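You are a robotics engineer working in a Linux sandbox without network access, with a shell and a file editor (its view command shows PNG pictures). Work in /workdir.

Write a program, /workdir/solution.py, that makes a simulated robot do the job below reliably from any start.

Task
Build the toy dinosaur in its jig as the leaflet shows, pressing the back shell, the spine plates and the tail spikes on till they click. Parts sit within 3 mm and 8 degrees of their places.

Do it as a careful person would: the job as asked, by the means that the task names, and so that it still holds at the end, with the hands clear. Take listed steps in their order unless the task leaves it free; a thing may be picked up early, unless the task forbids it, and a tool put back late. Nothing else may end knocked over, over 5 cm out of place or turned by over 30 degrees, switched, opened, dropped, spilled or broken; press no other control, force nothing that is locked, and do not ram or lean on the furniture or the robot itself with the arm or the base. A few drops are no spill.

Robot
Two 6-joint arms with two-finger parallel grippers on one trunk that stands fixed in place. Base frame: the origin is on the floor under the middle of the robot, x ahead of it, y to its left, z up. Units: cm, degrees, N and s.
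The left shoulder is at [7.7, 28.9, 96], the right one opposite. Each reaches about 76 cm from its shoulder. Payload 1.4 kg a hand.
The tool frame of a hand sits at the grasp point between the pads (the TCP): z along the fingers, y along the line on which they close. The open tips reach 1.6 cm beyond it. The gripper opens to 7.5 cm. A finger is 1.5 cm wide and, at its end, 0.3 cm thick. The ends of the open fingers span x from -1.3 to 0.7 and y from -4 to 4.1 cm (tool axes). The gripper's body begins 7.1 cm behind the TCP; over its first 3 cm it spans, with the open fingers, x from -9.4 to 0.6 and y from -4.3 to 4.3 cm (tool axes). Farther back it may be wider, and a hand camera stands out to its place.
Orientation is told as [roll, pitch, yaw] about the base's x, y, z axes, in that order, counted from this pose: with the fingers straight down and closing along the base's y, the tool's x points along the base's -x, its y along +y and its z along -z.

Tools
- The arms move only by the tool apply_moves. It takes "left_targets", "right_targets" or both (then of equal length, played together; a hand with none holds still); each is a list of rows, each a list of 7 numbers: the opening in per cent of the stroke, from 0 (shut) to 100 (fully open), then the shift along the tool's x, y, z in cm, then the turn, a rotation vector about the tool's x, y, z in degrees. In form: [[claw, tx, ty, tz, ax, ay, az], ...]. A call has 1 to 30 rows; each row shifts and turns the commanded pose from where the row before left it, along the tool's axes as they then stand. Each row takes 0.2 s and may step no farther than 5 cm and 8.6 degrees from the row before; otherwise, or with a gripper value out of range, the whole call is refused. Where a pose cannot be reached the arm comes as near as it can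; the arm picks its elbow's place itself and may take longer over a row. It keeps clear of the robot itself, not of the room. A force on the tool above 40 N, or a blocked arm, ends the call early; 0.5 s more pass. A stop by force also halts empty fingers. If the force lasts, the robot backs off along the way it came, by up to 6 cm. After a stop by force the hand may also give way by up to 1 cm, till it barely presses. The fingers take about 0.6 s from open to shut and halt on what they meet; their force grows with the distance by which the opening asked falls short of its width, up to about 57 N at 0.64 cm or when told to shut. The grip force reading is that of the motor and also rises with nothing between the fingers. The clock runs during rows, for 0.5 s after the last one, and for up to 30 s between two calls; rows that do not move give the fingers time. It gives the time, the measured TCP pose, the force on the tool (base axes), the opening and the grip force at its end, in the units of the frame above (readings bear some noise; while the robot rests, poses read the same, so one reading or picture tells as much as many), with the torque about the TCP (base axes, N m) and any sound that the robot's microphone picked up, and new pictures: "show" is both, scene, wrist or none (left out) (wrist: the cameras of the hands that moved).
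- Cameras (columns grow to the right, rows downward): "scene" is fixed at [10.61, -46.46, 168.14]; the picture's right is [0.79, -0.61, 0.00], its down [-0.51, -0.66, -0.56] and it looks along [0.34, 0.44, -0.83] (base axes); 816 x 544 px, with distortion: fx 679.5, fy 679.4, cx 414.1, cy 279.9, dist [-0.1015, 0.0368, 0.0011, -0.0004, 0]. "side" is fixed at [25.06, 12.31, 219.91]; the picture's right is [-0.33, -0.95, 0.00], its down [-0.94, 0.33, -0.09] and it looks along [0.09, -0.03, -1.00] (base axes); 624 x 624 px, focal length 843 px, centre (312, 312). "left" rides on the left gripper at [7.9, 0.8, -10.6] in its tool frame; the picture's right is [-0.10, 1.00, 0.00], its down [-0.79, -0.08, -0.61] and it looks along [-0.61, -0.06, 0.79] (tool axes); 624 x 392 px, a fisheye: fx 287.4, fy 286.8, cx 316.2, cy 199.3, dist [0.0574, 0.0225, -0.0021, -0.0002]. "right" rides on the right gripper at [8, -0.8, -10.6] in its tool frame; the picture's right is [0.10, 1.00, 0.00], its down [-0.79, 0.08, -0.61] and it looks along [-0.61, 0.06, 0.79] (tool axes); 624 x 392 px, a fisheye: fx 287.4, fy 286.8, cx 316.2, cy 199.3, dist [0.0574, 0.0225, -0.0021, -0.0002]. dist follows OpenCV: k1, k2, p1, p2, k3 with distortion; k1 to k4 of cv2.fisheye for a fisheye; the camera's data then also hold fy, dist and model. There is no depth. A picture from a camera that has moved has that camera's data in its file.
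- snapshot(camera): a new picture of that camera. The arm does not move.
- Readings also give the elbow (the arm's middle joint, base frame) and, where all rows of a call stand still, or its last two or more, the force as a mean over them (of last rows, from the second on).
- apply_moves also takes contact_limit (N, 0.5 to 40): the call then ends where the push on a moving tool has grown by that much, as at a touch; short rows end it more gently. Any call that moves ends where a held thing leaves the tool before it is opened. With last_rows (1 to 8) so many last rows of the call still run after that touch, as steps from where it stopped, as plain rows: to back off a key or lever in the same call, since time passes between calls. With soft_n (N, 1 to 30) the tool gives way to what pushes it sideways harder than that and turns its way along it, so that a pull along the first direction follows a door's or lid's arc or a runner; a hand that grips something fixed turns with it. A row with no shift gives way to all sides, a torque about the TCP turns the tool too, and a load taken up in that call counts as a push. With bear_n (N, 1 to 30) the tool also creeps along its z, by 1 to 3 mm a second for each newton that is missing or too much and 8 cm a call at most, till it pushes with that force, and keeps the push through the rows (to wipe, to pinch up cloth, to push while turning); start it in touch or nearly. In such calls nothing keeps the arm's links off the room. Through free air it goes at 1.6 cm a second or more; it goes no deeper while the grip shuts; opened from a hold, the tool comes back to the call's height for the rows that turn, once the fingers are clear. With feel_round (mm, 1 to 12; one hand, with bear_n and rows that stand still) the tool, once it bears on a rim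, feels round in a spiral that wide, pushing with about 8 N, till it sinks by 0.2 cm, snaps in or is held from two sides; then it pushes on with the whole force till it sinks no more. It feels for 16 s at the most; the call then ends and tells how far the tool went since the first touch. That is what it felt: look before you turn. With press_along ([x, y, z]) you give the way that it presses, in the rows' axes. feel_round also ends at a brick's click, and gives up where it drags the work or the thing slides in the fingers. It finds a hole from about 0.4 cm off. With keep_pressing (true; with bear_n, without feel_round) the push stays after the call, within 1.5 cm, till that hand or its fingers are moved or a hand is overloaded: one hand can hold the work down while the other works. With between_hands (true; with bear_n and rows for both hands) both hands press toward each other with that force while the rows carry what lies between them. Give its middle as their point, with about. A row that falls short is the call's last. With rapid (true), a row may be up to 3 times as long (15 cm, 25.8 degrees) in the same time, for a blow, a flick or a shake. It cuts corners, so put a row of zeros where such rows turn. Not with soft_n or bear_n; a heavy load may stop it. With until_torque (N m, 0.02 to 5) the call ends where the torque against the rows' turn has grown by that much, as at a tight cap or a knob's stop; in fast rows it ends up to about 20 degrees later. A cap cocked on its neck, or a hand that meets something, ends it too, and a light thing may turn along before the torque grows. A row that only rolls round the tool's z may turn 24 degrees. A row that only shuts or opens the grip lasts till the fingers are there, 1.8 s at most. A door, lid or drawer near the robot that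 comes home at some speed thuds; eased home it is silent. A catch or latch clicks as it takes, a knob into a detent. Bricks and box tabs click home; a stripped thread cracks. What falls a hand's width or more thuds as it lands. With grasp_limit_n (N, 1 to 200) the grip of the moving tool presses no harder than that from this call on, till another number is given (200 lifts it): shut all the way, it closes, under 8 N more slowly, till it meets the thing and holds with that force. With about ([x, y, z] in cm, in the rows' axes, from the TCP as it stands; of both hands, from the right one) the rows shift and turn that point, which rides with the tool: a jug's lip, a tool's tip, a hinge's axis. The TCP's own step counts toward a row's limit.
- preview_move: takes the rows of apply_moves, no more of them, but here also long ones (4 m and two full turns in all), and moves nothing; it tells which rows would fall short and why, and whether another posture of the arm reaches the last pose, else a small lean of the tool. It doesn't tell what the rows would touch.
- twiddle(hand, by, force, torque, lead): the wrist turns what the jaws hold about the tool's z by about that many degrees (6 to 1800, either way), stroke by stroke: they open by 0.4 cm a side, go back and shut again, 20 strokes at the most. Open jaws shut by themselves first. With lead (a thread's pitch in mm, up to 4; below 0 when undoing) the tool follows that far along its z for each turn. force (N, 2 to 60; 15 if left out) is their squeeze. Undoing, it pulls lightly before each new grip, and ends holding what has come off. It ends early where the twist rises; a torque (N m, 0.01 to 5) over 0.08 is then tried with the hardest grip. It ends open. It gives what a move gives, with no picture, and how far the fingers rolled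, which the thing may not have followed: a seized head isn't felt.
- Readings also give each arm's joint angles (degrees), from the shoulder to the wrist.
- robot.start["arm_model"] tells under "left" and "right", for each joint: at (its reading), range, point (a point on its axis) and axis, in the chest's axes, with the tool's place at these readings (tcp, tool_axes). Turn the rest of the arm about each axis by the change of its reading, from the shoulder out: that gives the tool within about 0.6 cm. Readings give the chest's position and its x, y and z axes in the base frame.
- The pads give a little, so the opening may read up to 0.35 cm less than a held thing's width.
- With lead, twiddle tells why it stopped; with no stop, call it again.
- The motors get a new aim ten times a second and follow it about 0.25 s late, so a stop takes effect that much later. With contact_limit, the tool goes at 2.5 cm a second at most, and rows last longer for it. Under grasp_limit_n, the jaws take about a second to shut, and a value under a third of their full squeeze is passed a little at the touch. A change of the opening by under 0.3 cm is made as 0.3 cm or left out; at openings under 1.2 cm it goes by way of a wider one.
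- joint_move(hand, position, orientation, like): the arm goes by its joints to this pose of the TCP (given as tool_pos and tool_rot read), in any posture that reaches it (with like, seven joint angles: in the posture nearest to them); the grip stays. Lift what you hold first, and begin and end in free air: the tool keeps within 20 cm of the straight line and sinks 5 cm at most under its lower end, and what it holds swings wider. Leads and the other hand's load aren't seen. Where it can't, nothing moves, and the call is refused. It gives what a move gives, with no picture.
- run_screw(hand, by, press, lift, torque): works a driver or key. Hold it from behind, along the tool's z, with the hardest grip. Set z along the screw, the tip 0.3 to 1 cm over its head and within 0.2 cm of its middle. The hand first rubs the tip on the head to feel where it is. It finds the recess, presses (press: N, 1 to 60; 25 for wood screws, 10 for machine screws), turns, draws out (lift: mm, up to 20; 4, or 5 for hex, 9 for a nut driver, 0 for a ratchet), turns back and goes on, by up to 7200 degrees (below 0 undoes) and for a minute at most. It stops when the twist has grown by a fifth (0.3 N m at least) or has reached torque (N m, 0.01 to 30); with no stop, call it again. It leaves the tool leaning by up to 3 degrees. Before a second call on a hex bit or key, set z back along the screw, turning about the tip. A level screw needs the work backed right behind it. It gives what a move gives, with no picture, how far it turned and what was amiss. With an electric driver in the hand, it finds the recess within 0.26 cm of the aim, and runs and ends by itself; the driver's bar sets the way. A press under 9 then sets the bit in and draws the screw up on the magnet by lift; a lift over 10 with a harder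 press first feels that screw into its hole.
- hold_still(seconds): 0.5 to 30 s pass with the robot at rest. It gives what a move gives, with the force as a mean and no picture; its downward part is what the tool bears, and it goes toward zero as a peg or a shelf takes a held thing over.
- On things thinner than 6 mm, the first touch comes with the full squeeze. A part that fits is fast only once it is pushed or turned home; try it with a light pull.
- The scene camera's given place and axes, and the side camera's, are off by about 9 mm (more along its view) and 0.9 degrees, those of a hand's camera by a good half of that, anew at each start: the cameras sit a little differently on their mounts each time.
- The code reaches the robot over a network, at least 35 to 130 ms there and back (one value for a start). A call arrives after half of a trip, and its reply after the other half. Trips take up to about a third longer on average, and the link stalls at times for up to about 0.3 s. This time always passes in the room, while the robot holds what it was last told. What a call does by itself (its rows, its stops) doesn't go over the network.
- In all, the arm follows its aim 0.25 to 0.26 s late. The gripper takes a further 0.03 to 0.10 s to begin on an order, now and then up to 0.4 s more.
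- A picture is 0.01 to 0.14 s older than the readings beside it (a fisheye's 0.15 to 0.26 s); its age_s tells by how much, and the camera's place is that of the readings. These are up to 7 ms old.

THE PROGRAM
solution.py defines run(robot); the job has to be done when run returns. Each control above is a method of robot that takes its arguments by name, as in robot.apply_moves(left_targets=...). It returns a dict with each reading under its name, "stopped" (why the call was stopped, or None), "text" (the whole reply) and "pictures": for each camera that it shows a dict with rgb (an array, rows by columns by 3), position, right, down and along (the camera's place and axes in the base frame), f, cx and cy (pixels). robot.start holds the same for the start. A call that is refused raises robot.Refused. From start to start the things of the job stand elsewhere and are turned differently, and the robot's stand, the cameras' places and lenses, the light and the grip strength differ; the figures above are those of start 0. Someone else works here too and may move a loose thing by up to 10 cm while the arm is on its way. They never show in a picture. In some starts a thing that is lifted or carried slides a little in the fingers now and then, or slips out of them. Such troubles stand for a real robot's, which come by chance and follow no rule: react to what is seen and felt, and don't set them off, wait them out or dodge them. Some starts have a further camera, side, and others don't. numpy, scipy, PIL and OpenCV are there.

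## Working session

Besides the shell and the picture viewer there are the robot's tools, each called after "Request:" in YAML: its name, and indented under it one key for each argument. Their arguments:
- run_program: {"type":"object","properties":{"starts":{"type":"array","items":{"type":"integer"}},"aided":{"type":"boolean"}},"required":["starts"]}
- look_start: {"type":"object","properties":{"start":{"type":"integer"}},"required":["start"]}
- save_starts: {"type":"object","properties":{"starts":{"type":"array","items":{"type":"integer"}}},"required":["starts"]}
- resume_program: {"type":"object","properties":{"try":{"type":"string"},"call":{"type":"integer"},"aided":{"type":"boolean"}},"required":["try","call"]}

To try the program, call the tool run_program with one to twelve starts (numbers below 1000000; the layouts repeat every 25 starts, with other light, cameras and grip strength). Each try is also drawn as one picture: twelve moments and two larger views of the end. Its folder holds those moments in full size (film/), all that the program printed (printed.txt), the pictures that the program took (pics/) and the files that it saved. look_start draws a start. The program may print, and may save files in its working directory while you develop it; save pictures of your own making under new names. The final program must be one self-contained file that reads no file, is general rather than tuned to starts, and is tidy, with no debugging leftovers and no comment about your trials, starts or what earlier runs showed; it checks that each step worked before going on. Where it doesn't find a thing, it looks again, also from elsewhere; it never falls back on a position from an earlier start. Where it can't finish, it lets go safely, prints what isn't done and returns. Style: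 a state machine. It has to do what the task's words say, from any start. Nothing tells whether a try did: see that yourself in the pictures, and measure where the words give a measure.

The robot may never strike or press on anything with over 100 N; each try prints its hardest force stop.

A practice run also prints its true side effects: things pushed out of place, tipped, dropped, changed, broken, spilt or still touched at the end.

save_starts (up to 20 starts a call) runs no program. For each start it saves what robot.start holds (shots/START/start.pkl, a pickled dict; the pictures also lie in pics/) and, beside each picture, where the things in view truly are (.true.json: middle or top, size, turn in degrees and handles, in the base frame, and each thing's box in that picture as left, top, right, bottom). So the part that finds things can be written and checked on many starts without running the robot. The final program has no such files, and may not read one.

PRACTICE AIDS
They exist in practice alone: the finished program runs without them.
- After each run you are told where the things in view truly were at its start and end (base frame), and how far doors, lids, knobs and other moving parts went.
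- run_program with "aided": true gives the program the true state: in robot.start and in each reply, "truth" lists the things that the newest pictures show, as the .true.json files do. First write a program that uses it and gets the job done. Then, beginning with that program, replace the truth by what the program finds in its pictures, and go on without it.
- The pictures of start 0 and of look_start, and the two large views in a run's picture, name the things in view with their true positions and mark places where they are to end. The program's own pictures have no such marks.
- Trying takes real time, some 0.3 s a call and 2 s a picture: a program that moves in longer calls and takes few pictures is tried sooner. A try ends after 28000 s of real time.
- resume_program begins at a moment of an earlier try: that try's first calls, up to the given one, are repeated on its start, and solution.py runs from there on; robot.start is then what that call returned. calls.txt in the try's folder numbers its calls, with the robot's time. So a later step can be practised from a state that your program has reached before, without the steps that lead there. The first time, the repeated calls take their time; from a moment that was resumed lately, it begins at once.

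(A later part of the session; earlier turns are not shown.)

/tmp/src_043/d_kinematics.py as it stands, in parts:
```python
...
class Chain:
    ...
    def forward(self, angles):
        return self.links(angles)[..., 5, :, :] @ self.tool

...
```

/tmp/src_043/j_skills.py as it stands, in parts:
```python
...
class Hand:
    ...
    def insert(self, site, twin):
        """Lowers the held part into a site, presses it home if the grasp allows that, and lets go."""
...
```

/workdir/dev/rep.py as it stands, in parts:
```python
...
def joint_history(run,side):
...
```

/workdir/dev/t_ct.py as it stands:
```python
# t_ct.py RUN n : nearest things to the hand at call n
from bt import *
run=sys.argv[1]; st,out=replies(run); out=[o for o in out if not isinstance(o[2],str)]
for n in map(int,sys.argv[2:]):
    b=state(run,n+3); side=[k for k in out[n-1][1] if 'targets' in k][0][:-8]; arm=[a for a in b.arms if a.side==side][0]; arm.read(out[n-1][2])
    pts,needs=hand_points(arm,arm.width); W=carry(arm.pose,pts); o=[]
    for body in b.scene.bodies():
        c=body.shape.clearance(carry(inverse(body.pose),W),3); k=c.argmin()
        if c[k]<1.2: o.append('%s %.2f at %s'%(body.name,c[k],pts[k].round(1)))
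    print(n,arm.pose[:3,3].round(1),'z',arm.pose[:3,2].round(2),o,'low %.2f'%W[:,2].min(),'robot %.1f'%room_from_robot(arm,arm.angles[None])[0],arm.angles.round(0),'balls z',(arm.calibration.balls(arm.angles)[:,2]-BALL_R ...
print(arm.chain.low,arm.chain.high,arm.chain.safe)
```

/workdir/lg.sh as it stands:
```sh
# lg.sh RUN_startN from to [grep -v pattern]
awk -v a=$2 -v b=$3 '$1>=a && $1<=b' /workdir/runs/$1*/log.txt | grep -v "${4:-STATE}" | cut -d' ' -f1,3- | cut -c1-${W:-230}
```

```bash
cd /workdir/dev && W=165 bash ../lg.sh 043_start83 590 700 | grep -v "STATE\|found \[\]" | head -20; grep -a " ! " ../runs/043_start83/log.txt | grep -av snap | cut -c1-120; python3 t_ct.py 043_start83 615 616 | cut -c1-260 | head -2; echo; W=165 bash ../lg.sh 043_start77 1745 1786 | grep -v "STATE\|found \[\]" | head -14;  python3 t_ct.py 043_start77 1756 1757 1767 1784| cut -c1-260 | head -4
```

```text
594   enter 21,-12,26 -10,5,-6 > [0.3 -0.1 0.1|-0.5 -0.1 0.0] -37 b1 b1 [0.3 -0.1 0.1|-0.5 -0.1 0.0] 4.1
596  look#596 0.77 [0.0 0.2 0.5|0.0 0.0 0.1] | belly 0.72 [0.1 0.1 -0.1|-0.2 -0.0 0.3]
596   seat [-0.5 0.0 1.6|-0.2 0.1 -0.2] axes [-0.  1. -0.]
603  look#603 0.76 [-0.0 -0.2 -0.9|0.0 0.1 -0.0] | tail 0.80 [-1.0 -1.1 0.6|0.1 0.3 -0.4] | belly 0.76 [-0.0 -0.5 0.0|0.1 0.1 -0.0]
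605  look#605 0.70 [-0.8 0.1 0.4|-0.1 0.2 -0.1] | leg 0.73 [0.1 -0.2 0.0|-0.6 -0.5 -0.9] | leg 0.85 [0.2 -0.3 0.0|0.8 -2.6 -2.6] | leg 0.91 [-0.3 0.3 0.0|0.4 1.9 -1.
608  look#608 0.73 [1.2 -1.3 -0.5|-0.2 -0.2 0.3] | leg 0.71 [-0.7 0.3 0.0|0.6 0.1 0.6] | leg 0.67 [0.2 1.1 0.0|-2.7 -0.8 3.6] | leg 0.84 [-0.3 0.4 0.0|0.0 0.2 -0.6] 
608 INSPECT leg [0.85 0.67] [1.2 2.9 0.3|-1.6 -2.7 -1.4] leg [0.91 0.84] [0.5 2.0 -0.1|1.0 -0.0 -1.5] leg [0.73 0.71] [0.8 0.1 0.2|0.2 0.5 0.9] leg [0.88 0.82] [0.8 
608 PLAN back shell left cost 21.4 from [18.9 27.8  1.5] to None [ 4.  24.   0.6] rough [[0.28, -0.95, 0.11], [-0.75, -0.29, -0.6], [0.96, 0.33, 1.54]]
612  look#612 0.66 [-0.2 1.7 0.2|0.2 0.1 0.3] | back 0.60 [0.6 2.1 -1.8|-1.0 3.8 0.7]
616   ! apply_moves stopped in row 2 (left hand): the force on the tool passed its limit at 40 N (the readings are from after the stop); the commanded pose is now th
616 MISHAP stopped in row 2 (left hand): the force on the tool passed its limit at 40 N (the readings are from after the stop); the commanded pose is now the measure
618   ! apply_moves stopped in row 1 (left hand): the force on the tool passed its limit at 40 N (the readings are from after the stop); the commanded pose is now th
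620 PLAN back shell left cost 23.8 from [18.9 28.   1.4] to None [-2.1 28.1  0.7] rough [[0.53, -0.85, -0.04], [-0.7, -0.41, -0.59], [5.17, 0.51, 1.31]]
624  look#624 0.83 [-1.1 -0.0 -1.8|-0.1 0.3 0.0] | back 0.26 [0.0 0.0 0.0|0.0 0.0 0.0]
624 MISHAP the back is not where it should be 
629 PLAN back shell left cost inf from [20.5 28.9 -0.3] to None [19.7 28.6  1. ]  [[0.0, 1.0, 0.0], [0.0, 0.0, -1.0], [-0.1, 0.0, 1.88]]
629 MISHAP no back is within reach 
630   ! apply_moves stopped in row 1 (left hand): the force on the tool passed its limit at 40 N (the readings are from after the stop); the commanded pose is now th
635  look#635 0.87 [17.7 4.9 22.0|1.0 -4.5 0.1]
638  look#638 0.76 [-6.9 -2.6 -6.1|-0.5 1.6 -0.2]
616 739s   ! apply_moves stopped in row 2 (left hand): the force on the tool passed its limit at 40 N (the readings are 
618 740s   ! apply_moves stopped in row 1 (left hand): the force on the tool passed its limit at 40 N (the readings are 
630 793s   ! apply_moves stopped in row 1 (left hand): the force on the tool passed its limit at 40 N (the readings are 
615 [15.7 27.5  5.2] z [ 0.5  -0.54 -0.68] ['back 0.27 at [0.8 3.3 1.6]'] low 3.35 robot 20.1 [-19.  80.  25.  48.  48. -65.] balls z [20.2 21.4 22.1 22.2 22.  21.5 17.7 15.5  5.2  1.4  4.5]
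616 [13.8 26.8  1.1] z [ 0.44 -0.56 -0.7 ] ['mat -0.33 at [ 0.8 -3.7  1.6]', 'back -0.45 at [-1.1  4.4 -1.5]'] low -0.73 robot 20.0 [-19.  84.  26.  49.  48. -65.] balls z [19.3 19.7 20.  19.6 18.9 17.9 13.3 11.7  1.1 -2.7  0.8]

1752  look#1752 0.73 [-0.3 -0.0 -0.7|-0.1 0.1 -0.0] | tail 0.75 [-0.8 0.1 0.2|-0.4 -0.7 0.8]
1752 PLAN tail spike right cost 24.6 from [ 18.3 -46.3  -0.2] to None [ -9.6 -12.4   0.6] rough [[-0.0, -0.21, 0.98], [0.64, -0.75, -0.16], [-1.12, 0.96, 1.17]]
1755  look#1755 0.70 [0.5 -0.3 0.7|-0.1 -0.1 -0.1] | spike 0.66 [-1.5 -0.5 -0.1|-0.1 -0.4 23.6]
1757   ! apply_moves None None 
1757 MISHAP the arm found no way 
1762 PLAN tail spike right cost 22.8 from [ 18.1 -46.3  -0.2] to None [ -9.7 -16.5   0.6] rough [[0.0, -1.0, 0.0], [0.77, 0.0, -0.64], [-1.24, -0.0, 1.63]]
1765  look#1765 0.67 [-0.4 -0.2 -0.6|0.0 0.1 -0.0] | spike 0.40 [2.1 -0.6 0.2|0.1 0.3 -20.5]
1767   ! apply_moves stopped in row 11 (right hand): the arm was blocked (hand on something outside); the commanded pose is now the measured one None 
1767 MISHAP stopped in row 11 (right hand): the arm was blocked (hand on something outside); the commanded pose is now the measured one 
1773 PLAN tail spike right cost 27.8 from [ 18.3 -46.4  -0.2] to None [ -9.9 -16.7   0.6] rough [[-0.0, -0.96, 0.28], [0.77, -0.18, -0.62], [-1.23, 0.23, 1.61]]
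1776  look#1776 0.81 [-0.4 0.3 -0.6|0.0 0.1 0.0] | spike 0.66 [1.6 0.0 -0.4|-11.8 -8.9 -5.8]
1785  look#1785 0.37 [0.0 0.0 0.0|0.0 0.0 0.0] | spike 0.85 [0.1 0.1 -0.0|-0.1 -0.0 2.8]
1785 MISHAP the fingers don't get round the spike 
1756 [ 17.3 -46.7   2.8] z [ 0.59  0.45 -0.68] ['spike 1.02 at [ 0.8 -2.1  1.6]'] low 1.09 robot 20.7 [-18.  87.  19.  41.  52. -39.] balls z [18.6 18.3 19.1 19.2 19.  18.6 16.1 13.   2.8 -1.   2. ]
1757 [ 17.4 -46.7   3.3] z [ 0.59  0.45 -0.67] [] low 1.61 robot 20.6 [-18.  88.  16.  43.  52. -40.] balls z [18.5 18.1 19.1 19.3 19.3 19.  16.6 13.5  3.3 -0.5  2.5]
1767 [ 16.7 -45.9   1.2] z [ 0.38 -0.55 -0.75] ['mat 0.17 at [ 0.8 -1.5  1. ]', 'spike -0.39 at [0.2 1.  1.6]'] low -0.57 robot 20.6 [ -5.  88.  19.  42. 121.  40.] balls z [18.5 18.1 18.8 18.8 18.5 17.9 15.2 12.3  1.4 -2.5  1.8]
1784 [ 18.  -45.7   2.3] z [ 0.59 -0.56 -0.58] ['racks 0.73 at [  8.4  -1.1 -11. ]', 'spike 0.79 at [ 0.8 -1.2  1.6]'] low 0.60 robot 22.9 [ -3.  71.  60.   0. 122.  23.] balls z [22.3 25.7 23.9 21.4 18.5 15.4 15.7 11.2  1.9 -1.6 -0.1]
```

```bash
cd /workdir/dev && python3 - <<'EOF'
import sys; sys.path.insert(0,'/workdir/dev')
from rep import *
np.set_printoptions(precision=1,suppress=True)
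for run,side,a,b in (('043_start83','left',610,620),('043_start77','right',1754,1757),('043_start77','right',1764,1767)):
    ch,H=joint_history(run,side)
    for n,k,c,q,r in H:
        if a<=n<=b: print(n,k,c,'lag',q-c,'cmd',ch.forward(c)[:3,3],'off',ch.forward(q)[:3,3]-ch.forward(c)[:3,3],r[side+'_wrist_force'],r['time'])
    print()
EOF
cat ../src/d_kinematics.py | sed -n '/^class Chain/,$p'
```

```text
610 0 [-30.2 -12.5 106.5  63.   90.2  -0.1] lag [-0.1  0.6  0.4 -0.1 -0.4  0. ] cmd [ 28.8  43.4 102.2] off [ 0.  -0.1 -0.5] [2.0, -0.2, 1.0] 728.9
611 20 [-19.   71.9  39.1  33.8  47.7 -65.1] lag [-0.2 -1.   1.7 -0.7  0.5  0.3] cmd [68.7 42.9 81.7] off [-0.3  0.3  0. ] [-11.9, -5.9, 1.0] 733.6
612 0 [-19.   71.9  39.1  33.8  47.7 -65.1] lag [-0.2 -0.9  1.5 -0.5  0.4  0.2] cmd [68.7 42.9 81.7] off [-0.3  0.3  0.1] [-8.3, -2.7, 1.2] 734.4
613 2 [-18.9  78.1  28.1  41.2  47.7 -65. ] lag [-0.3 -1.7  1.9 -2.   0.3 -0. ] cmd [68.7 42.8 80.5] off [0.3 0.6 0.9] [-4.3, -1.2, 0.6] 735.6
614 2 [-18.8  82.5  21.   48.7  47.9 -64.8] lag [-0.3 -2.2  4.8 -3.8 -0.4 -0.3] cmd [67.5 42.3 78.8] off [0.2 0.4 0.1] [2.5, 2.3, 0.1] 736.6
615 2 [-18.7  82.1  21.   49.8  48.7 -64.5] lag [-0.4 -1.7  3.8 -1.6 -0.9 -0.5] cmd [67.2 42.4 79. ] off [-0.4  0.  -0.2] [-16.2, -5.7, 1.5] 737.5
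616 2 [-18.7  82.7  21.   48.5  49.  -64.4] lag [-0.3  1.3  4.8  0.7 -1.2 -0.2] cmd [67.5 42.5 78.5] off [-2.4 -0.8 -4. ] [0.2, -0.3, -3.3] 738.9
617 1 [-18.6  85.7  14.5  51.5  49.5 -64.1] lag [-0.5 -3.5 11.7 -3.  -1.6 -0.5] cmd [67.7 42.5 78.7] off [-2.  -0.6 -2.5] [-27.6, -10.2, 1.9] 739.7
618 2 [-18.5  78.5  21.3  49.8  49.6 -64.1] lag [-0.6  6.4  4.   1.3 -1.8 -0.5] cmd [68.  42.6 82.5] off [-3.8 -1.1 -8.8] [10.4, 4.1, -3.5] 740.5
619 1 [-19.1  84.9  25.3  51.1  47.8 -64.7] lag [-0.  -1.1  0.4 -0.7 -0.1  0.1] cmd [64.2 41.5 73.7] off [0.5 0.2 1. ] [-10.9, -3.3, 2.3] 741.2

1754 22 [-17.7  91.3   7.5  59.   74.6 -41.1] lag [  0.9 -20.9  42.7 -40.8 -14.2  14.4] cmd [ 63.3 -46.6  73.9] off [5.  4.6 3.8] [-8.1, 2.8, 2.9] 2139.3
1755 0 [-17.7  91.4   7.5  59.   74.6 -41.1] lag [  1.  -20.9  42.8 -40.8 -14.1  14.4] cmd [ 63.3 -46.6  73.9] off [5.  4.6 3.8] [-1.9, 1.2, 1.3] 2140.1
1756 3 [-19.1  94.9   2.   61.3  69.  -51. ] lag [  0.8  -7.8  16.5 -19.9 -16.6  11.8] cmd [ 63.4 -46.9  73.3] off [4.8 4.7 2.7] [-4.5, 2.3, 2.4] 2141.5
1757 4 [-19.1  91.    2.   66.9  63.4 -61.6] lag [  0.8  -3.4  14.4 -24.  -11.3  21.6] cmd [ 63.5 -45.7  77. ] off [ 4.8  3.5 -0.5] [0.5, 0.7, -0.7] 2142.4

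1764 14 [ -8.2  68.1  47.1  21.2 103.5  21.3] lag [-0.3  1.1 -0.4  0.6 -0.4 -0.2] cmd [ 69.8 -41.6  80.7] off [-0.4 -0.1 -1.1] [8.4, -2.1, 0.3] 2160.2
1765 0 [ -8.2  68.1  47.1  21.2 103.5  21.3] lag [-0.2  1.1 -0.4  0.6 -0.4 -0.2] cmd [ 69.8 -41.6  80.7] off [-0.4 -0.1 -1.1] [7.5, -1.6, -1.0] 2161.0
1766 2 [ -6.7  75.4  36.   29.1 110.6  30.9] lag [-0.3 -1.3  1.  -0.7 -0.7 -0.5] cmd [ 69.9 -41.3  78.5] off [ 0.2 -0.2  0.9] [0.7, -1.0, -0.6] 2162.4
1767 11 [ -5.3  97.   21.   54.4 117.3  40.5] lag [  0.8  -9.5  -1.9 -12.3   3.8  -0.3] cmd [ 57.8 -39.9  62.9] off [10.3 -1.2 11.6] [-2.9, 1.9, 3.3] 2165.7

class Chain:
    """One arm's joints in the base frame. Angles and poses may come in batches."""

    def __init__(self, start, side):
        model = start["arm_model"][side]
        chest = pose(start["chest position"], np.array(start["chest axes"]).T)
        self.home = np.array(model["at"])[MOTORS]
        self.low, self.high = np.array(model["range"])[MOTORS].T
        self.usable = (np.maximum(self.low + 0.5, [-180, -180, 21, -90, 10, -180]), self.high - 0.5)
        self.safe = (np.maximum(self.low + 5, [-180, -60, 30, -90, 25, -180]),
                     np.minimum(self.high - 5, [180, 110, 170, 90, 155, 180]))
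        self.points = carry(chest, np.array(model["point"])[MOTORS])
        self.axes = unit(np.array(model["axis"])[MOTORS] @ chest[:3, :3].T)
        left, _, right = np.linalg.svd(np.array(model["tool_axes"]).T)
        self.tool = chest @ pose(model["tcp"], left @ right)
        self.generators = np.zeros((6, 4, 4))
        for generator, axis, point in zip(self.generators, self.axes, self.points):
            generator[:3, :3] = np.cross(np.eye(3), axis)
            generator[:3, 3] = np.cross(point, axis)

    def links(self, angles):
        """How each of the six links has moved from the home posture."""
        turn = np.radians(angles - self.home)[..., None, None]
        links = np.eye(4) + np.sin(turn) * self.generators + (1 - np.cos(turn)) * (self.generators @ self.generators)
        for k in range(1, 6):
            links[..., k, :, :] = links[..., k - 1, :, :] @ links[..., k, :, :]
        return links

    def forward(self, angles):
        return self.links(angles)[..., 5, :, :] @ self.tool

    def joints(self, angles):
        """The tool's pose, and a point on and the direction of each joint's axis."""
        links = self.links(angles)
        points = (links[..., :3, :3] @ self.points[..., None])[..., 0] + links[..., :3, 3]
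        return links[..., 5, :, :] @ self.tool, points, (links[..., :3, :3] @ self.axes[..., None])[..., 0]

    def jacobian(self, angles):
        """The tool's pose, and its shift (cm) and turn (degrees) per degree of each joint."""
        tool, points, axes = self.joints(angles)
        shift = np.radians(np.cross(axes, tool[..., None, :3, 3] - points))
        return tool, np.concatenate([shift, axes], -1).swapaxes(-1, -2)

    def solve(self, goal, angles=None, limits=None, turn_weight=0.3):
        """Joint angles for the goal, and by how much (about in cm) they miss it."""
        if angles is None:
            angles = self.first_guess(goal)
        low, high = limits or (self.low, self.high)
        scale = np.repeat([1, turn_weight], 3)
        for _ in range(14):
            tool, jacobian = self.jacobian(angles)
            turn = np.cross(tool[..., :3, :3], goal[..., :3, :3], axis=-2).sum(-1) / 2
            miss = np.concatenate([goal[..., :3, 3] - tool[..., :3, 3], np.degrees(turn)], -1) * scale
            if np.abs(miss).max() < 1e-4:
                break
            across = (jacobian * scale[:, None]).swapaxes(-1, -2)
            pull = across @ miss[..., None]
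            free = ~np.where(pull[..., 0] < 0, angles <= low, angles >= high)[..., None]
            across = across * free
            step = np.linalg.solve(across @ across.swapaxes(-1, -2) + 2e-5 * np.eye(6), pull * free)[..., 0]
            step *= np.minimum(1, 25 / np.maximum(np.abs(step).max(-1, keepdims=True), 1e-9))
            angles = np.clip(angles + step, low, high)
        flipped = (tool[..., :3, :3] * goal[..., :3, :3]).sum((-1, -2)) < 1
        return angles, np.linalg.norm(miss, axis=-1) + 30 * flipped

    def first_guess(self, goal):
        """A posture near the goal: the arm swung toward the wrist, the hand rolled to suit."""
        wrist = goal[..., :3, 3] - 16.7 * goal[..., :3, 2] - 4.4 * goal[..., :3, 0] - self.points[0]
        swing = np.arctan2(wrist[..., 1], wrist[..., 0])
        angles = np.zeros(swing.shape + (6,)) + [0, 40, 70, 60, 90, 0]
        angles[..., 0] = np.degrees(swing) * np.sign(self.axes[0, 2])
        outward = np.cos(swing) * goal[..., 0, 2] + np.sin(swing) * goal[..., 1, 2]
        angles[..., 3] -= np.degrees(np.arctan2(outward, -goal[..., 2, 2]))
        tool, _, axes = self.joints(angles)
        sine = (np.cross(tool[..., :3, 1], goal[..., :3, 1]) * axes[..., 5, :]).sum(-1)
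        angles[..., 5] = np.degrees(np.arctan2(sine, (tool[..., :3, 1] * goal[..., :3, 1]).sum(-1)))
        return np.clip(angles, self.low, self.high)
```

```bash
cd /workdir && wc -l src/*.py && cat build.sh && cat src/j_skills.py
```

```text
   208 src/a_geometry.py
    56 src/b0_paints.py
   256 src/b1_models.py
    69 src/b2_leaflet.py
   284 src/c_fitting.py
    89 src/d_kinematics.py
   275 src/e_arm.py
   148 src/f_routes.py
   236 src/g_scene.py
   146 src/h_finding.py
   304 src/i_planning.py
   454 src/j_skills.py
   239 src/k_builder.py
  2764 total
cd /workdir; cat src/*.py > solution.py; [ -n "$1" ] && cat "$@" >> solution.py; python3 -c "import ast;ast.parse(open('/workdir/solution.py').read())"; wc -l solution.py


# ---------------------------------------------------------------- skills

# Where the tries at a site begin, ahead and across of where it is seen.
FEELERS = np.array([(-0.04, 0), (-0.15, 0), (-0.06, 0), (-0.1, 0.12), (-0.1, -0.12), (-0.3, 0), (0.1, 0),
                    (-0.1, 0.22), (-0.1, -0.22)])
LIGHT_PUSH = 2.5
PRESSES = np.array([7, 13, 17, 20, 23, 26, 29, 32])
STALL = 0.35  # how far the command may run on without a tool that is not held up


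class Mishap(Exception):
    """Something did not go as planned."""


class Upset(Mishap):
    """A part has moved, through no fault of the plan."""


class Stuck(Mishap):
    """A part can't be placed the way it is held."""


class Hand:
    """The things that one arm does with parts, each checked by eye or by feel."""

    def __init__(self, arm, scene):
        self.arm, self.scene = arm, scene
        self.grip_width = self.glimpse = None
        self.lead = np.zeros(3)
        self.trace = []  # dev

    def check(self, arrived):
        arm, part = self.arm, self.arm.held
        if part is not None and arm.width < min(0.5 * self.grip_width, self.grip_width - 0.15):
            arm.held = None
            self.scene.forget(part)
            raise Upset(f"the {part.name} slipped out")
        if not arrived:
            raise Mishap(arm.reply["stopped"] or "the arm found no way")

    def travel(self, angles):
        route = find_route(self.arm, angles, self.scene)
        self.check(route is not None and self.arm.go(route[1:]))

    def approach(self, goal):
        angles, miss = self.arm.calibration.solve(goal)
        if miss > 0.1 or room_from_robot(self.arm, angles[None])[0] < 0:
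            raise Stuck("the place is out of reach")
        self.travel(angles)

    def slide(self, goal, stride=1.2):
        """Goes straight to a pose in short steps, each of which corrects the last."""
        start, self.lead = self.arm.pose, np.zeros(3)
        count = int(length(twist_between(start, goal)[:3]) / stride) + 1
        for k in range(count):
            self.check(self.arm.step(blend(start, goal, (k + 1) / count)))

    def settle(self, goal, across, upward=0.15, point=(0, 0, 0), tries=6):
        """Steps to the goal till a point of the tool lies this near to where it should."""
        for _ in range(tries):
            miss = twist_between(self.arm.pose, goal, point)
            if length(miss[:2]) < across and abs(miss[2]) < upward and length(miss[3:]) < 1:
                return
            self.check(self.arm.step(goal))

    def creep(self, shift, fix, point):
        """Takes a small step down, and notes how far the command has run on without the tool."""
        arm, before = self.arm, self.arm.pose
        self.check(arm.creep(np.r_[shift, 0, 0, 0], fix, point))
        moved = twist_between(before, arm.pose, point)[:3]
        self.lead += shift + fix[:3] - moved * [1, 1, 2]
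        self.lead[2] = min(self.lead[2], 0)
        if self.lead[2] == 0:
            arm.sag = arm.command - arm.angles - arm.drag * JOINT_FRICTION

    def lower(self, goal, across, point=np.zeros(3), way=Z):
        """Creeps down till a point of the tool is level with its goal. Returns whether nothing stopped it."""
        for _ in range(25):
            miss = twist_between(self.arm.pose, goal, point)
            height = -miss[:3] @ way
            self.trace.append('%.0f,%.0f,%.0f' % tuple(-100 * miss[:3]))  # dev
            if height < 0.04:
                return True
            if -self.lead[2] > STALL * (1.3 if height < 0.35 else 3) or length(self.lead[:2]) > 1.1:
                break
            fix = np.r_[miss[:3] + height * way, 0, 0, miss[5]]
            drop = 0.03 if height < 0.3 and length(fix[:3]) > across else np.clip(0.5 * height, 0.07, 0.5)
            self.creep(-drop * way, 0.6 * fix, point)
        return False

    def touch_down(self, point, depth, leeway=np.inf):
        """Creeps straight down till the tool rests on something, has sunk this far, or is led this far aside."""
        start, moved = self.arm.pose, np.zeros(3)
        while -self.lead[2] < STALL and -moved[2] < depth and length(moved[:2]) < leeway:
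            self.creep(-Z * (0.12 if -moved[2] < 0.3 else 0.2), np.zeros(6), point)
            moved = twist_between(start, self.arm.pose, point)[:3]

    def bear_down(self, force, point, depth=1.0):
        """Follows a light push down till the tool sinks no more, or has sunk this far."""
        start = self.arm.pose
        for _ in range(5):
            before = self.arm.pose
            self.check(self.arm.push(force, point))
            if twist_between(before, self.arm.pose, point)[2] > -0.06 or -twist_between(start, self.arm.pose, point)[2] > depth:
                return

    def rubbing_axes(self, point):
        """The level directions in which the wrist can drag a point of the tool: forward only, and to both sides."""
        across = unit(self.arm.pose[:3, 1] * [1, 1, 0])
        ahead = np.cross(across, Z)
        return np.array([ahead * np.copysign(1, self.arm.jacobian(point)[2] @ self.arm.swinging(ahead, point)), across])

    def feel(self, point):
        """Rubs a point of the tool forward over a rim, swaying from side to side, till it drops."""
        arm, start, axes = self.arm, self.arm.pose, self.rubbing_axes(point)
        moved, lag = np.zeros(3), 0.12
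        for k in range(1, 9):
            goal = np.array([0.055 * k, 0.11 * (-1) ** k]) @ axes
            way = unit((goal - moved) * [1, 1, 0])
            self.check(arm.push(LIGHT_PUSH, point, arm.swinging(goal - moved + lag * way, point)))
            moved = twist_between(start, arm.pose, point)[:3]
            self.trace.append('f%.0f,%.0f,%.0f(%.0f)' % (*(100 * axes @ moved), 100 * moved[2], 100 * lag))  # dev
            if moved[2] < -0.22:
                break
            lag = np.clip(lag + 0.6 * (goal - moved) @ way, 0, 0.6)

    def rise(self, height):
        self.slide(shifted(self.arm.pose, way_up(self.arm.pose) * height), 1.5)

    def look(self, *parts):
        view = self.scene.look(self.arm, *parts)
        if view.quality < 0.25:
            raise Mishap("the camera can't make out where it is")
        return view

    def study(self, part, least_quality=0.4):
        """Looks at a part. What has snapped home is not doubted, nor is what sits in a site and is seen badly."""
        view = self.look(part)
        plain = share_in_sight(part, view.eye, self.scene.bodies(part) + view.blockers) > 0.2
        plain &= part.site is None or unit(view.eye - part.centre)[2] > 0.25 and part.contour > 40
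        if part.root is part and part.quality < least_quality and plain:
            self.scene.forget(part)
            Search(self.scene, [view]).run()
            raise Mishap(f"the {part.name} is not where it should be")
        return view

    def fit_load(self, views, grasp, spread, reaches):
        """The held part's pose in the tool's frame as the views show it, and how well they bear it out."""
        arm, tool = self.arm, self.arm.pose
        part = Part(arm.held.name, tool @ grasp)
        part.prior = (part.pose, stiffness([spread, 0.04, spread], [1, 3 + 4 * spread, 1], tool[:3, :3]))
        bodies = self.scene.bodies(arm.held) + gripper(tool, arm.width)
        quality = support(fit([(view, part) for view in views], [part], bodies, reaches, 200))
        return inverse(tool) @ part.pose, quality

    def load_has_slid(self, view):
        """Whether the hand's own camera sees the held part elsewhere than before. It can't tell just where."""
        glimpse, quality = self.fit_load([view], self.glimpse, 0.2, (12, 6, 3))
        slip = twist_between(self.glimpse, glimpse, self.arm.held.shape.centre)
        note('  held %.2f' % quality, show(slip), 'w', self.arm.width)  # dev
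        return length(slip[:3]) > 0.1 or length(slip[3:]) > 4 or quality < 0.25

    def examine_load(self):
        """Has the other hand look from the side at how the part sits in the fingers."""
        arm, other, centre = self.arm, self.arm.partner, self.arm.held.shape.centre
        routes = (find_route(other, posture, self.scene) for posture in side_viewpoints(other, self.scene)[:8])
        route = next((route for route in routes if route is not None), None)
        if route is None:
            note('  NO SIDE VIEW')  # dev
            return
        self.check(other.go(route[1:]))
        views = [self.scene.look(other), self.scene.look(arm)]
        views[1].trust = 0.1 if arm.held.name in ("spike", *PLATES) else 1
        self.check(other.go(route[-2::-1]))
        down = -way_up(arm.pose) @ arm.pose[:3, :3]
        starts = [twisted(arm.grasp, np.r_[drop * down, turn * Y], carry(arm.grasp, centre))
                  for drop in (0, 0.45, 0.9) for turn in (0, -12, 12)]
        fits = [self.fit_load(views, start, 0.5, (12, 6, 3)) for start in starts]
        grasp = max(fits, key=lambda pair: pair[1] - 0.006 * length(twist_between(arm.grasp, pair[0])[3:]))[0]
        grasp, quality = self.fit_load(views, grasp, 0.5, (4, 3))
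        slip = twist_between(arm.grasp, grasp, ENTRIES[arm.held.name].key)
        note('  EXAMINE', len(views), '%.2f' % quality, show(slip), np.round([q for _, q in fits], 2))  # dev
        slid = length(slip[:3]) > 0.12 or length(slip[3:]) > 4
        if quality > 0.35:
            arm.grasp = blend(arm.grasp, grasp, 1 if slid else 0.4)
        views[1].trust = 1
        self.glimpse = self.fit_load(views[1:], arm.grasp, 0.2, (6, 3))[0]
        if quality > 0.35 and (length(slip[:3]) > 0.3 or length(slip[3:]) > 6):
            raise Upset(f"the {arm.held.name} has slid in the fingers")

    @property
    def hold(self):
        """The grasp that the hand really has."""
        return Grasp(inverse(self.arm.grasp), self.grip_width + 0.1, rough=self.glimpse is None)

    def shut(self, part, grasp):
        """Shuts the fingers, in two stages on a thin part. If the robot starts back, the part comes along."""
        arm, before = self.arm, inverse(self.arm.pose) @ part.pose
        if grasp.width < 1:
            self.check(arm.grip(grasp.width + 0.15))
        calm = arm.grip(0, grasp_limit_n=12 if grasp.rough else 200)
        if not calm and arm.reply[arm.side + "_grasp_force"] > 5 and arm.width > 0.15:
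            part.move_to(arm.pose @ before)
            arm.held, arm.grasp, self.grip_width, self.glimpse = part, before, arm.width, None
        self.check(calm)

    def surround(self, part, grasp):
        """Gets the open fingers round a part."""
        def above(height):
            tool = part.pose @ grasp.frame
            return shifted(tool, way_up(tool) * height)

        arm, hover = self.arm, hover_height(part, part.pose, grasp, part.site)
        near = max(sunk_depth(part, part.pose, above(0)), 0.8) + 0.5
        arm.grip(self.opening_for(part, grasp, above(0)))
        self.approach(above(hover))
        if self.scene.review(self.study(part), part):
            raise Upset("something has been moved")
        self.slide(above(near), 2.0)
        self.settle(above(near), 0.2, 0.3)
        self.trace = []  # dev
        self.lower(above(0.5), 0.3, way=way_up(arm.pose))
        self.study(part, 0.2)
        if not self.lower(above(0), 0.08, way=way_up(arm.pose)) and length(twist_between(above(0), arm.pose)[:3]) > 0.35:
            raise Mishap(f"the fingers don't get round the {part.name}")
        note('  lower', *self.trace)  # dev
        note('  at grasp', show(twist_between(above(0), arm.pose)))  # dev
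        if self.lead[2] < -STALL / 2:
            self.relax()

    def grab(self, part, grasp):
        """Grips a part, and notes how it sits in the fingers."""
        arm = self.arm
        self.surround(part, grasp)
        self.shut(part, grasp)
        note('  width', arm.width, 'of', grasp.width, 'force', arm.reply[arm.side + '_grasp_force'])  # dev
        if not max(0.15, grasp.width - (2.0 if grasp.rough else 0.6)) < arm.width < grasp.width + 0.5:
            self.scene.forget(part)
            raise Mishap(f"the fingers missed the {part.name}")
        view = self.scene.look(arm, part)
        part.move_to(part.pose)
        arm.held, arm.grasp, self.grip_width = part, inverse(arm.pose) @ part.pose, arm.width
        self.glimpse = None if grasp.rough else self.fit_load([view], arm.grasp, 0.2, (6, 3))[0]
        note('  grasp', show(twist_between(inverse(grasp.frame), arm.grasp, part.shape.centre)), '' if grasp.rough else 'glimpse ' + show(twist_between(arm.grasp, self.glimpse, part.shape.centre)))  # dev

    def take(self, part, grasp):
        """Picks a part up."""
        site, hover = part.site, hover_height(part, part.pose, grasp, part.site)
        self.grab(part, grasp)
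        if not self.draw_out(site):
            self.let_go(part.pose, site)
            raise Mishap(f"the {part.name} is jammed")
        self.rise(hover - 1.5)

    def draw_out(self, site):
        """Lifts the held part a little. If what it sat on comes along, puts both back and returns False."""
        start, part, entry = self.arm.pose, self.arm.held, ENTRIES[self.arm.held.name]
        engaged = site is not None and length(carry(part.pose, entry.key) - carry(site.pose, entry.key)) < entry.gates[0] - 0.1
        self.rise(1.5)
        if not engaged or site.host is None:
            return True
        host = site.host.part.root
        if not self.scene.has_moved(host, self.look(host), self.arm.pose @ inverse(start)):
            return True
        note('  CAME ALONG')  # dev
        self.slide(start, 0.5)
        return False

    def relax(self):
        """Stops pushing, and stays where it is."""
        self.arm.drag = np.zeros(6)
        self.check(self.arm.go([self.arm.angles], 0))

    def opening_for(self, part, grasp, tool):
        """How wide to open round a part: wider than it takes, where it sits in a site and there is room."""
        others, lifts = self.scene.bodies(part, self.scene.bench[1]), way_up(tool) * np.arange(4)[:, None, None]
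        for opening in np.minimum(grasp.opening + np.array([0.8, 0.4]), STROKE) if part.site is not None else ():
            points, needs = hand_points(self.arm, opening)
            tips = points[:, 2] > -3
            if room(carry(tool, points[tips]) + lifts, needs[tips], others, 0.5).min() > 0.3:
                return opening
        return grasp.opening

    def withdraw(self, part, grasp, frame):
        """Opens the fingers round a part, and takes them up and away."""
        self.arm.grip(self.opening_for(part, grasp, self.arm.pose))
        self.relax()
        self.rise(0.6)
        self.rise(hover_height(part, frame, grasp, part.site) - 0.6)

    def let_go(self, frame, site=None, home=False):
        part, grasp, self.arm.held = self.arm.held, self.hold, None
        part.move_to(frame if site is None else site.pose, site, home)
        self.withdraw(part, grasp, frame)

    def set_down(self, frame):
        """Puts the held part on the mat. The grip is light at the last, so that the part settles before it is free."""
        def above(height):
            return shifted(frame, Z * height) @ inverse(arm.grasp)

        arm, part, rough = self.arm, self.arm.held, self.hold.rough
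        self.approach(above(hover_height(part, frame, self.hold, None)))
        view = self.scene.look(arm)
        if self.scene.review(view, part):
            raise Upset("something has been moved")
        if not rough and self.load_has_slid(view):
            self.examine_load()
        self.slide(above(1.0), 1.5)
        self.lower(above(0), 0.3)
        self.check(arm.grip(0, grasp_limit_n=2))
        self.touch_down(np.zeros(3), 0.35 if part.name == "spike" else 0.15)
        note('  down', show(twist_between(above(0), arm.pose)))  # dev
        self.let_go(frame)
        part.lies_flat = True
        if rough or mismatch(part.name, frame, self.scene.nearest_rest(part))[1] > 5:
            self.scene.forget(part)
        else:
            self.study(part)

    def enter(self, site, twin, offset, doubtful):
        """One try at lowering the held part into a site. Returns whether it went in."""
        def above(height, aside=0.0):
            return shifted(seat() @ pose((aside, 0, height)), shift) @ twin @ inverse(arm.grasp)

        def seat():
            return levelled(site.pose) if site.snaps and site.kind != "back" else site.pose

        def off_seat():
            return twist_between(seat() @ twin, arm.pose @ arm.grasp, entry.key)

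        arm, entry, shift = self.arm, ENTRIES[self.arm.held.name], np.zeros(3)
        hosts = [] if site.host is None else [site.host.part]
        self.approach(above(hover_height(arm.held, site.pose @ twin, self.hold, site), entry.aside))
        view = self.look(*hosts)
        if any(abs(host.roll) > 10 for host in hosts):
            raise Stuck(f"the {hosts[0].name} has rolled")
        if doubtful or self.hold.rough or self.load_has_slid(view):
            self.examine_load()
        key = carry(arm.grasp, entry.key)
        shift = offset @ self.rubbing_axes(key)
        self.slide(above(entry.gates[0] + 1.3, entry.aside), 1.5)
        self.settle(above(entry.gates[0] + 1.0), 0.15, 0.3, key)
        self.lower(above(entry.gates[0] + 0.4), 0.3, key)
        self.look(*hosts)
        self.trace = []  # dev
        if all(self.lower(above(gate), 0.05, key) for gate in entry.gates):
            self.touch_down(key, entry.gates[-1], 0.25 if site.rolls else np.inf)
        self.trace = self.trace[-2:] + ['>', show(off_seat()), '%.0f' % (100 * self.lead[2])]  # dev
        if off_seat()[2] > (entry.inside + 0.1 if site.rolls else entry.gates[0] + 0.3):
            note('  enter', *self.trace, 'HIGH')  # dev
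            self.relax()
            return False
        if off_seat()[2] > 0.2:
            self.bear_down(LIGHT_PUSH, key, off_seat()[2] + 0.35)
        self.trace.append('b%.0f' % (100 * off_seat()[2]))  # dev
        for _ in entry.gates:
            if off_seat()[2] > entry.inside - 0.05 and not site.rolls:
                self.feel(key)
                self.bear_down(LIGHT_PUSH, key, off_seat()[2] + 0.35)
        self.trace.append('b%.0f' % (100 * off_seat()[2]))  # dev
        if not site.rolls and 0.2 < off_seat()[2] < entry.gates[-1] - 0.1:
            self.bear_down(2 * LIGHT_PUSH, key, off_seat()[2] + 0.35)
        note('  enter', *self.trace, show(off_seat()), arm.reply[arm.side + '_wrist_force'][2])  # dev
        self.relax()
        self.look(*hosts)
        note('  seat', show(off_seat()), 'axes', self.rubbing_axes(key)[0].round(1))  # dev
        return -0.3 < off_seat()[2] < entry.inside and length(off_seat()[:2]) < entry.leeway

    def insert(self, site, twin):
        """Lowers the held part into a site, presses it home if the grasp allows that, and lets go."""
        arm, part = self.arm, self.arm.held
        arm.sounds.clear()
        presses = 2 * (site.kind == part.name != "back" and site.snaps)
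        rubs = part.name in ("spike", *PLATES) and not site.rolls
        for count, offset in enumerate(FEELERS if rubs else (FEELERS - FEELERS[0]) * 0.7):
            inside = self.enter(site, twin, offset, count % 3 == (0 if part.name == "spike" else 2))
            if inside and presses:
                presses, inside = presses - 1, self.press(carry(arm.grasp, ENTRIES[part.name].key))
                self.relax()
            if inside or arm.snapped or not self.draw_out(site):
                break
        else:
            raise Stuck(f"the {part.name} does not go in")
        self.let_go(site.pose @ twin, site, site.kind == part.name and (arm.snapped or not site.snaps))
        self.study(part)

    def press(self, point):
        """Presses down harder and harder till something snaps home, and eases off.

        Returns False if the part can't be in its seat: it slid off, or it bore a push that must have snapped it.
        """
        arm, resting, start, before = self.arm, self.arm.command, self.arm.angles, self.arm.pose
        commands = resting + np.outer(PRESSES, arm.pushing(-Z, point))
        force, slid = 0, False
        for force, command in zip(PRESSES[room_from_robot(arm, commands) > -0.3], commands):
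            if not arm.follow([command] * 2):
                force = 0
                break
            slid = length(twist_between(before, arm.pose, point)[:3]) > 0.7 + 0.04 * force
            if arm.snapped or slid:
                break
        note('  press', force, show(twist_between(before, arm.pose, point)), arm.reply[arm.side + '_wrist_force'], arm.sounds)  # dev
        for share in (0.65, 0.35, 0.12, 0) if force else ():
            self.check(arm.follow([resting + arm.angles - start + arm.pushing(-Z * force * share, point)]))
        return arm.snapped or not slid and force < 23

    def press_in(self, part, grasp):
        """Grips a part that sits loose in its site, and presses it home."""
        arm, site = self.arm, part.site
        arm.sounds.clear()
        self.grab(part, grasp)
        key = carry(arm.grasp, ENTRIES[part.name].key)
        self.bear_down(LIGHT_PUSH, key, 0.3)
        self.press(key)
        self.relax()
        self.let_go(part.pose, site, arm.snapped)
        self.study(part)

    def straighten(self, part, grasp):
        """Rolls the head or the tail upright in its place."""
        arm = self.arm
        self.surround(part, grasp)
        note('  roll %.0f' % part.roll)  # dev
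        if part.roll:
            self.check(arm.grip(0, grasp_limit_n=10))
            start, frame, roll = arm.pose, part.pose, part.roll
            for share in np.linspace(0, 1, int(abs(roll) / 6) + 2)[1:]:
                part.pose = rolled(frame, -share * roll)
                self.check(arm.step(part.pose @ inverse(frame) @ start, gain=0))
        self.withdraw(part, grasp, part.pose)
        self.study(part)

    def press_on(self, part, poke):
        """Presses the back shell home with the tips of the shut fingers."""
        def above(height):
            return shifted(part.pose @ poke.frame, Z * height)

        arm = self.arm
        arm.grip(0, grasp_limit_n=200)
        arm.sounds.clear()
        self.approach(above(HOVER))
        self.study(part)
        self.slide(above(1.2))
        point = carry(inverse(poke.frame), Z * part.shape.bounds[1, 2])
        self.lower(above(0.4), 0.1, point)
        self.touch_down(point, 0.8)
        self.bear_down(LIGHT_PUSH, point, 0.3)
        self.press(point)
        part.site.done = arm.snapped
        self.relax()
        self.rise(HOVER)
        self.study(part)
```

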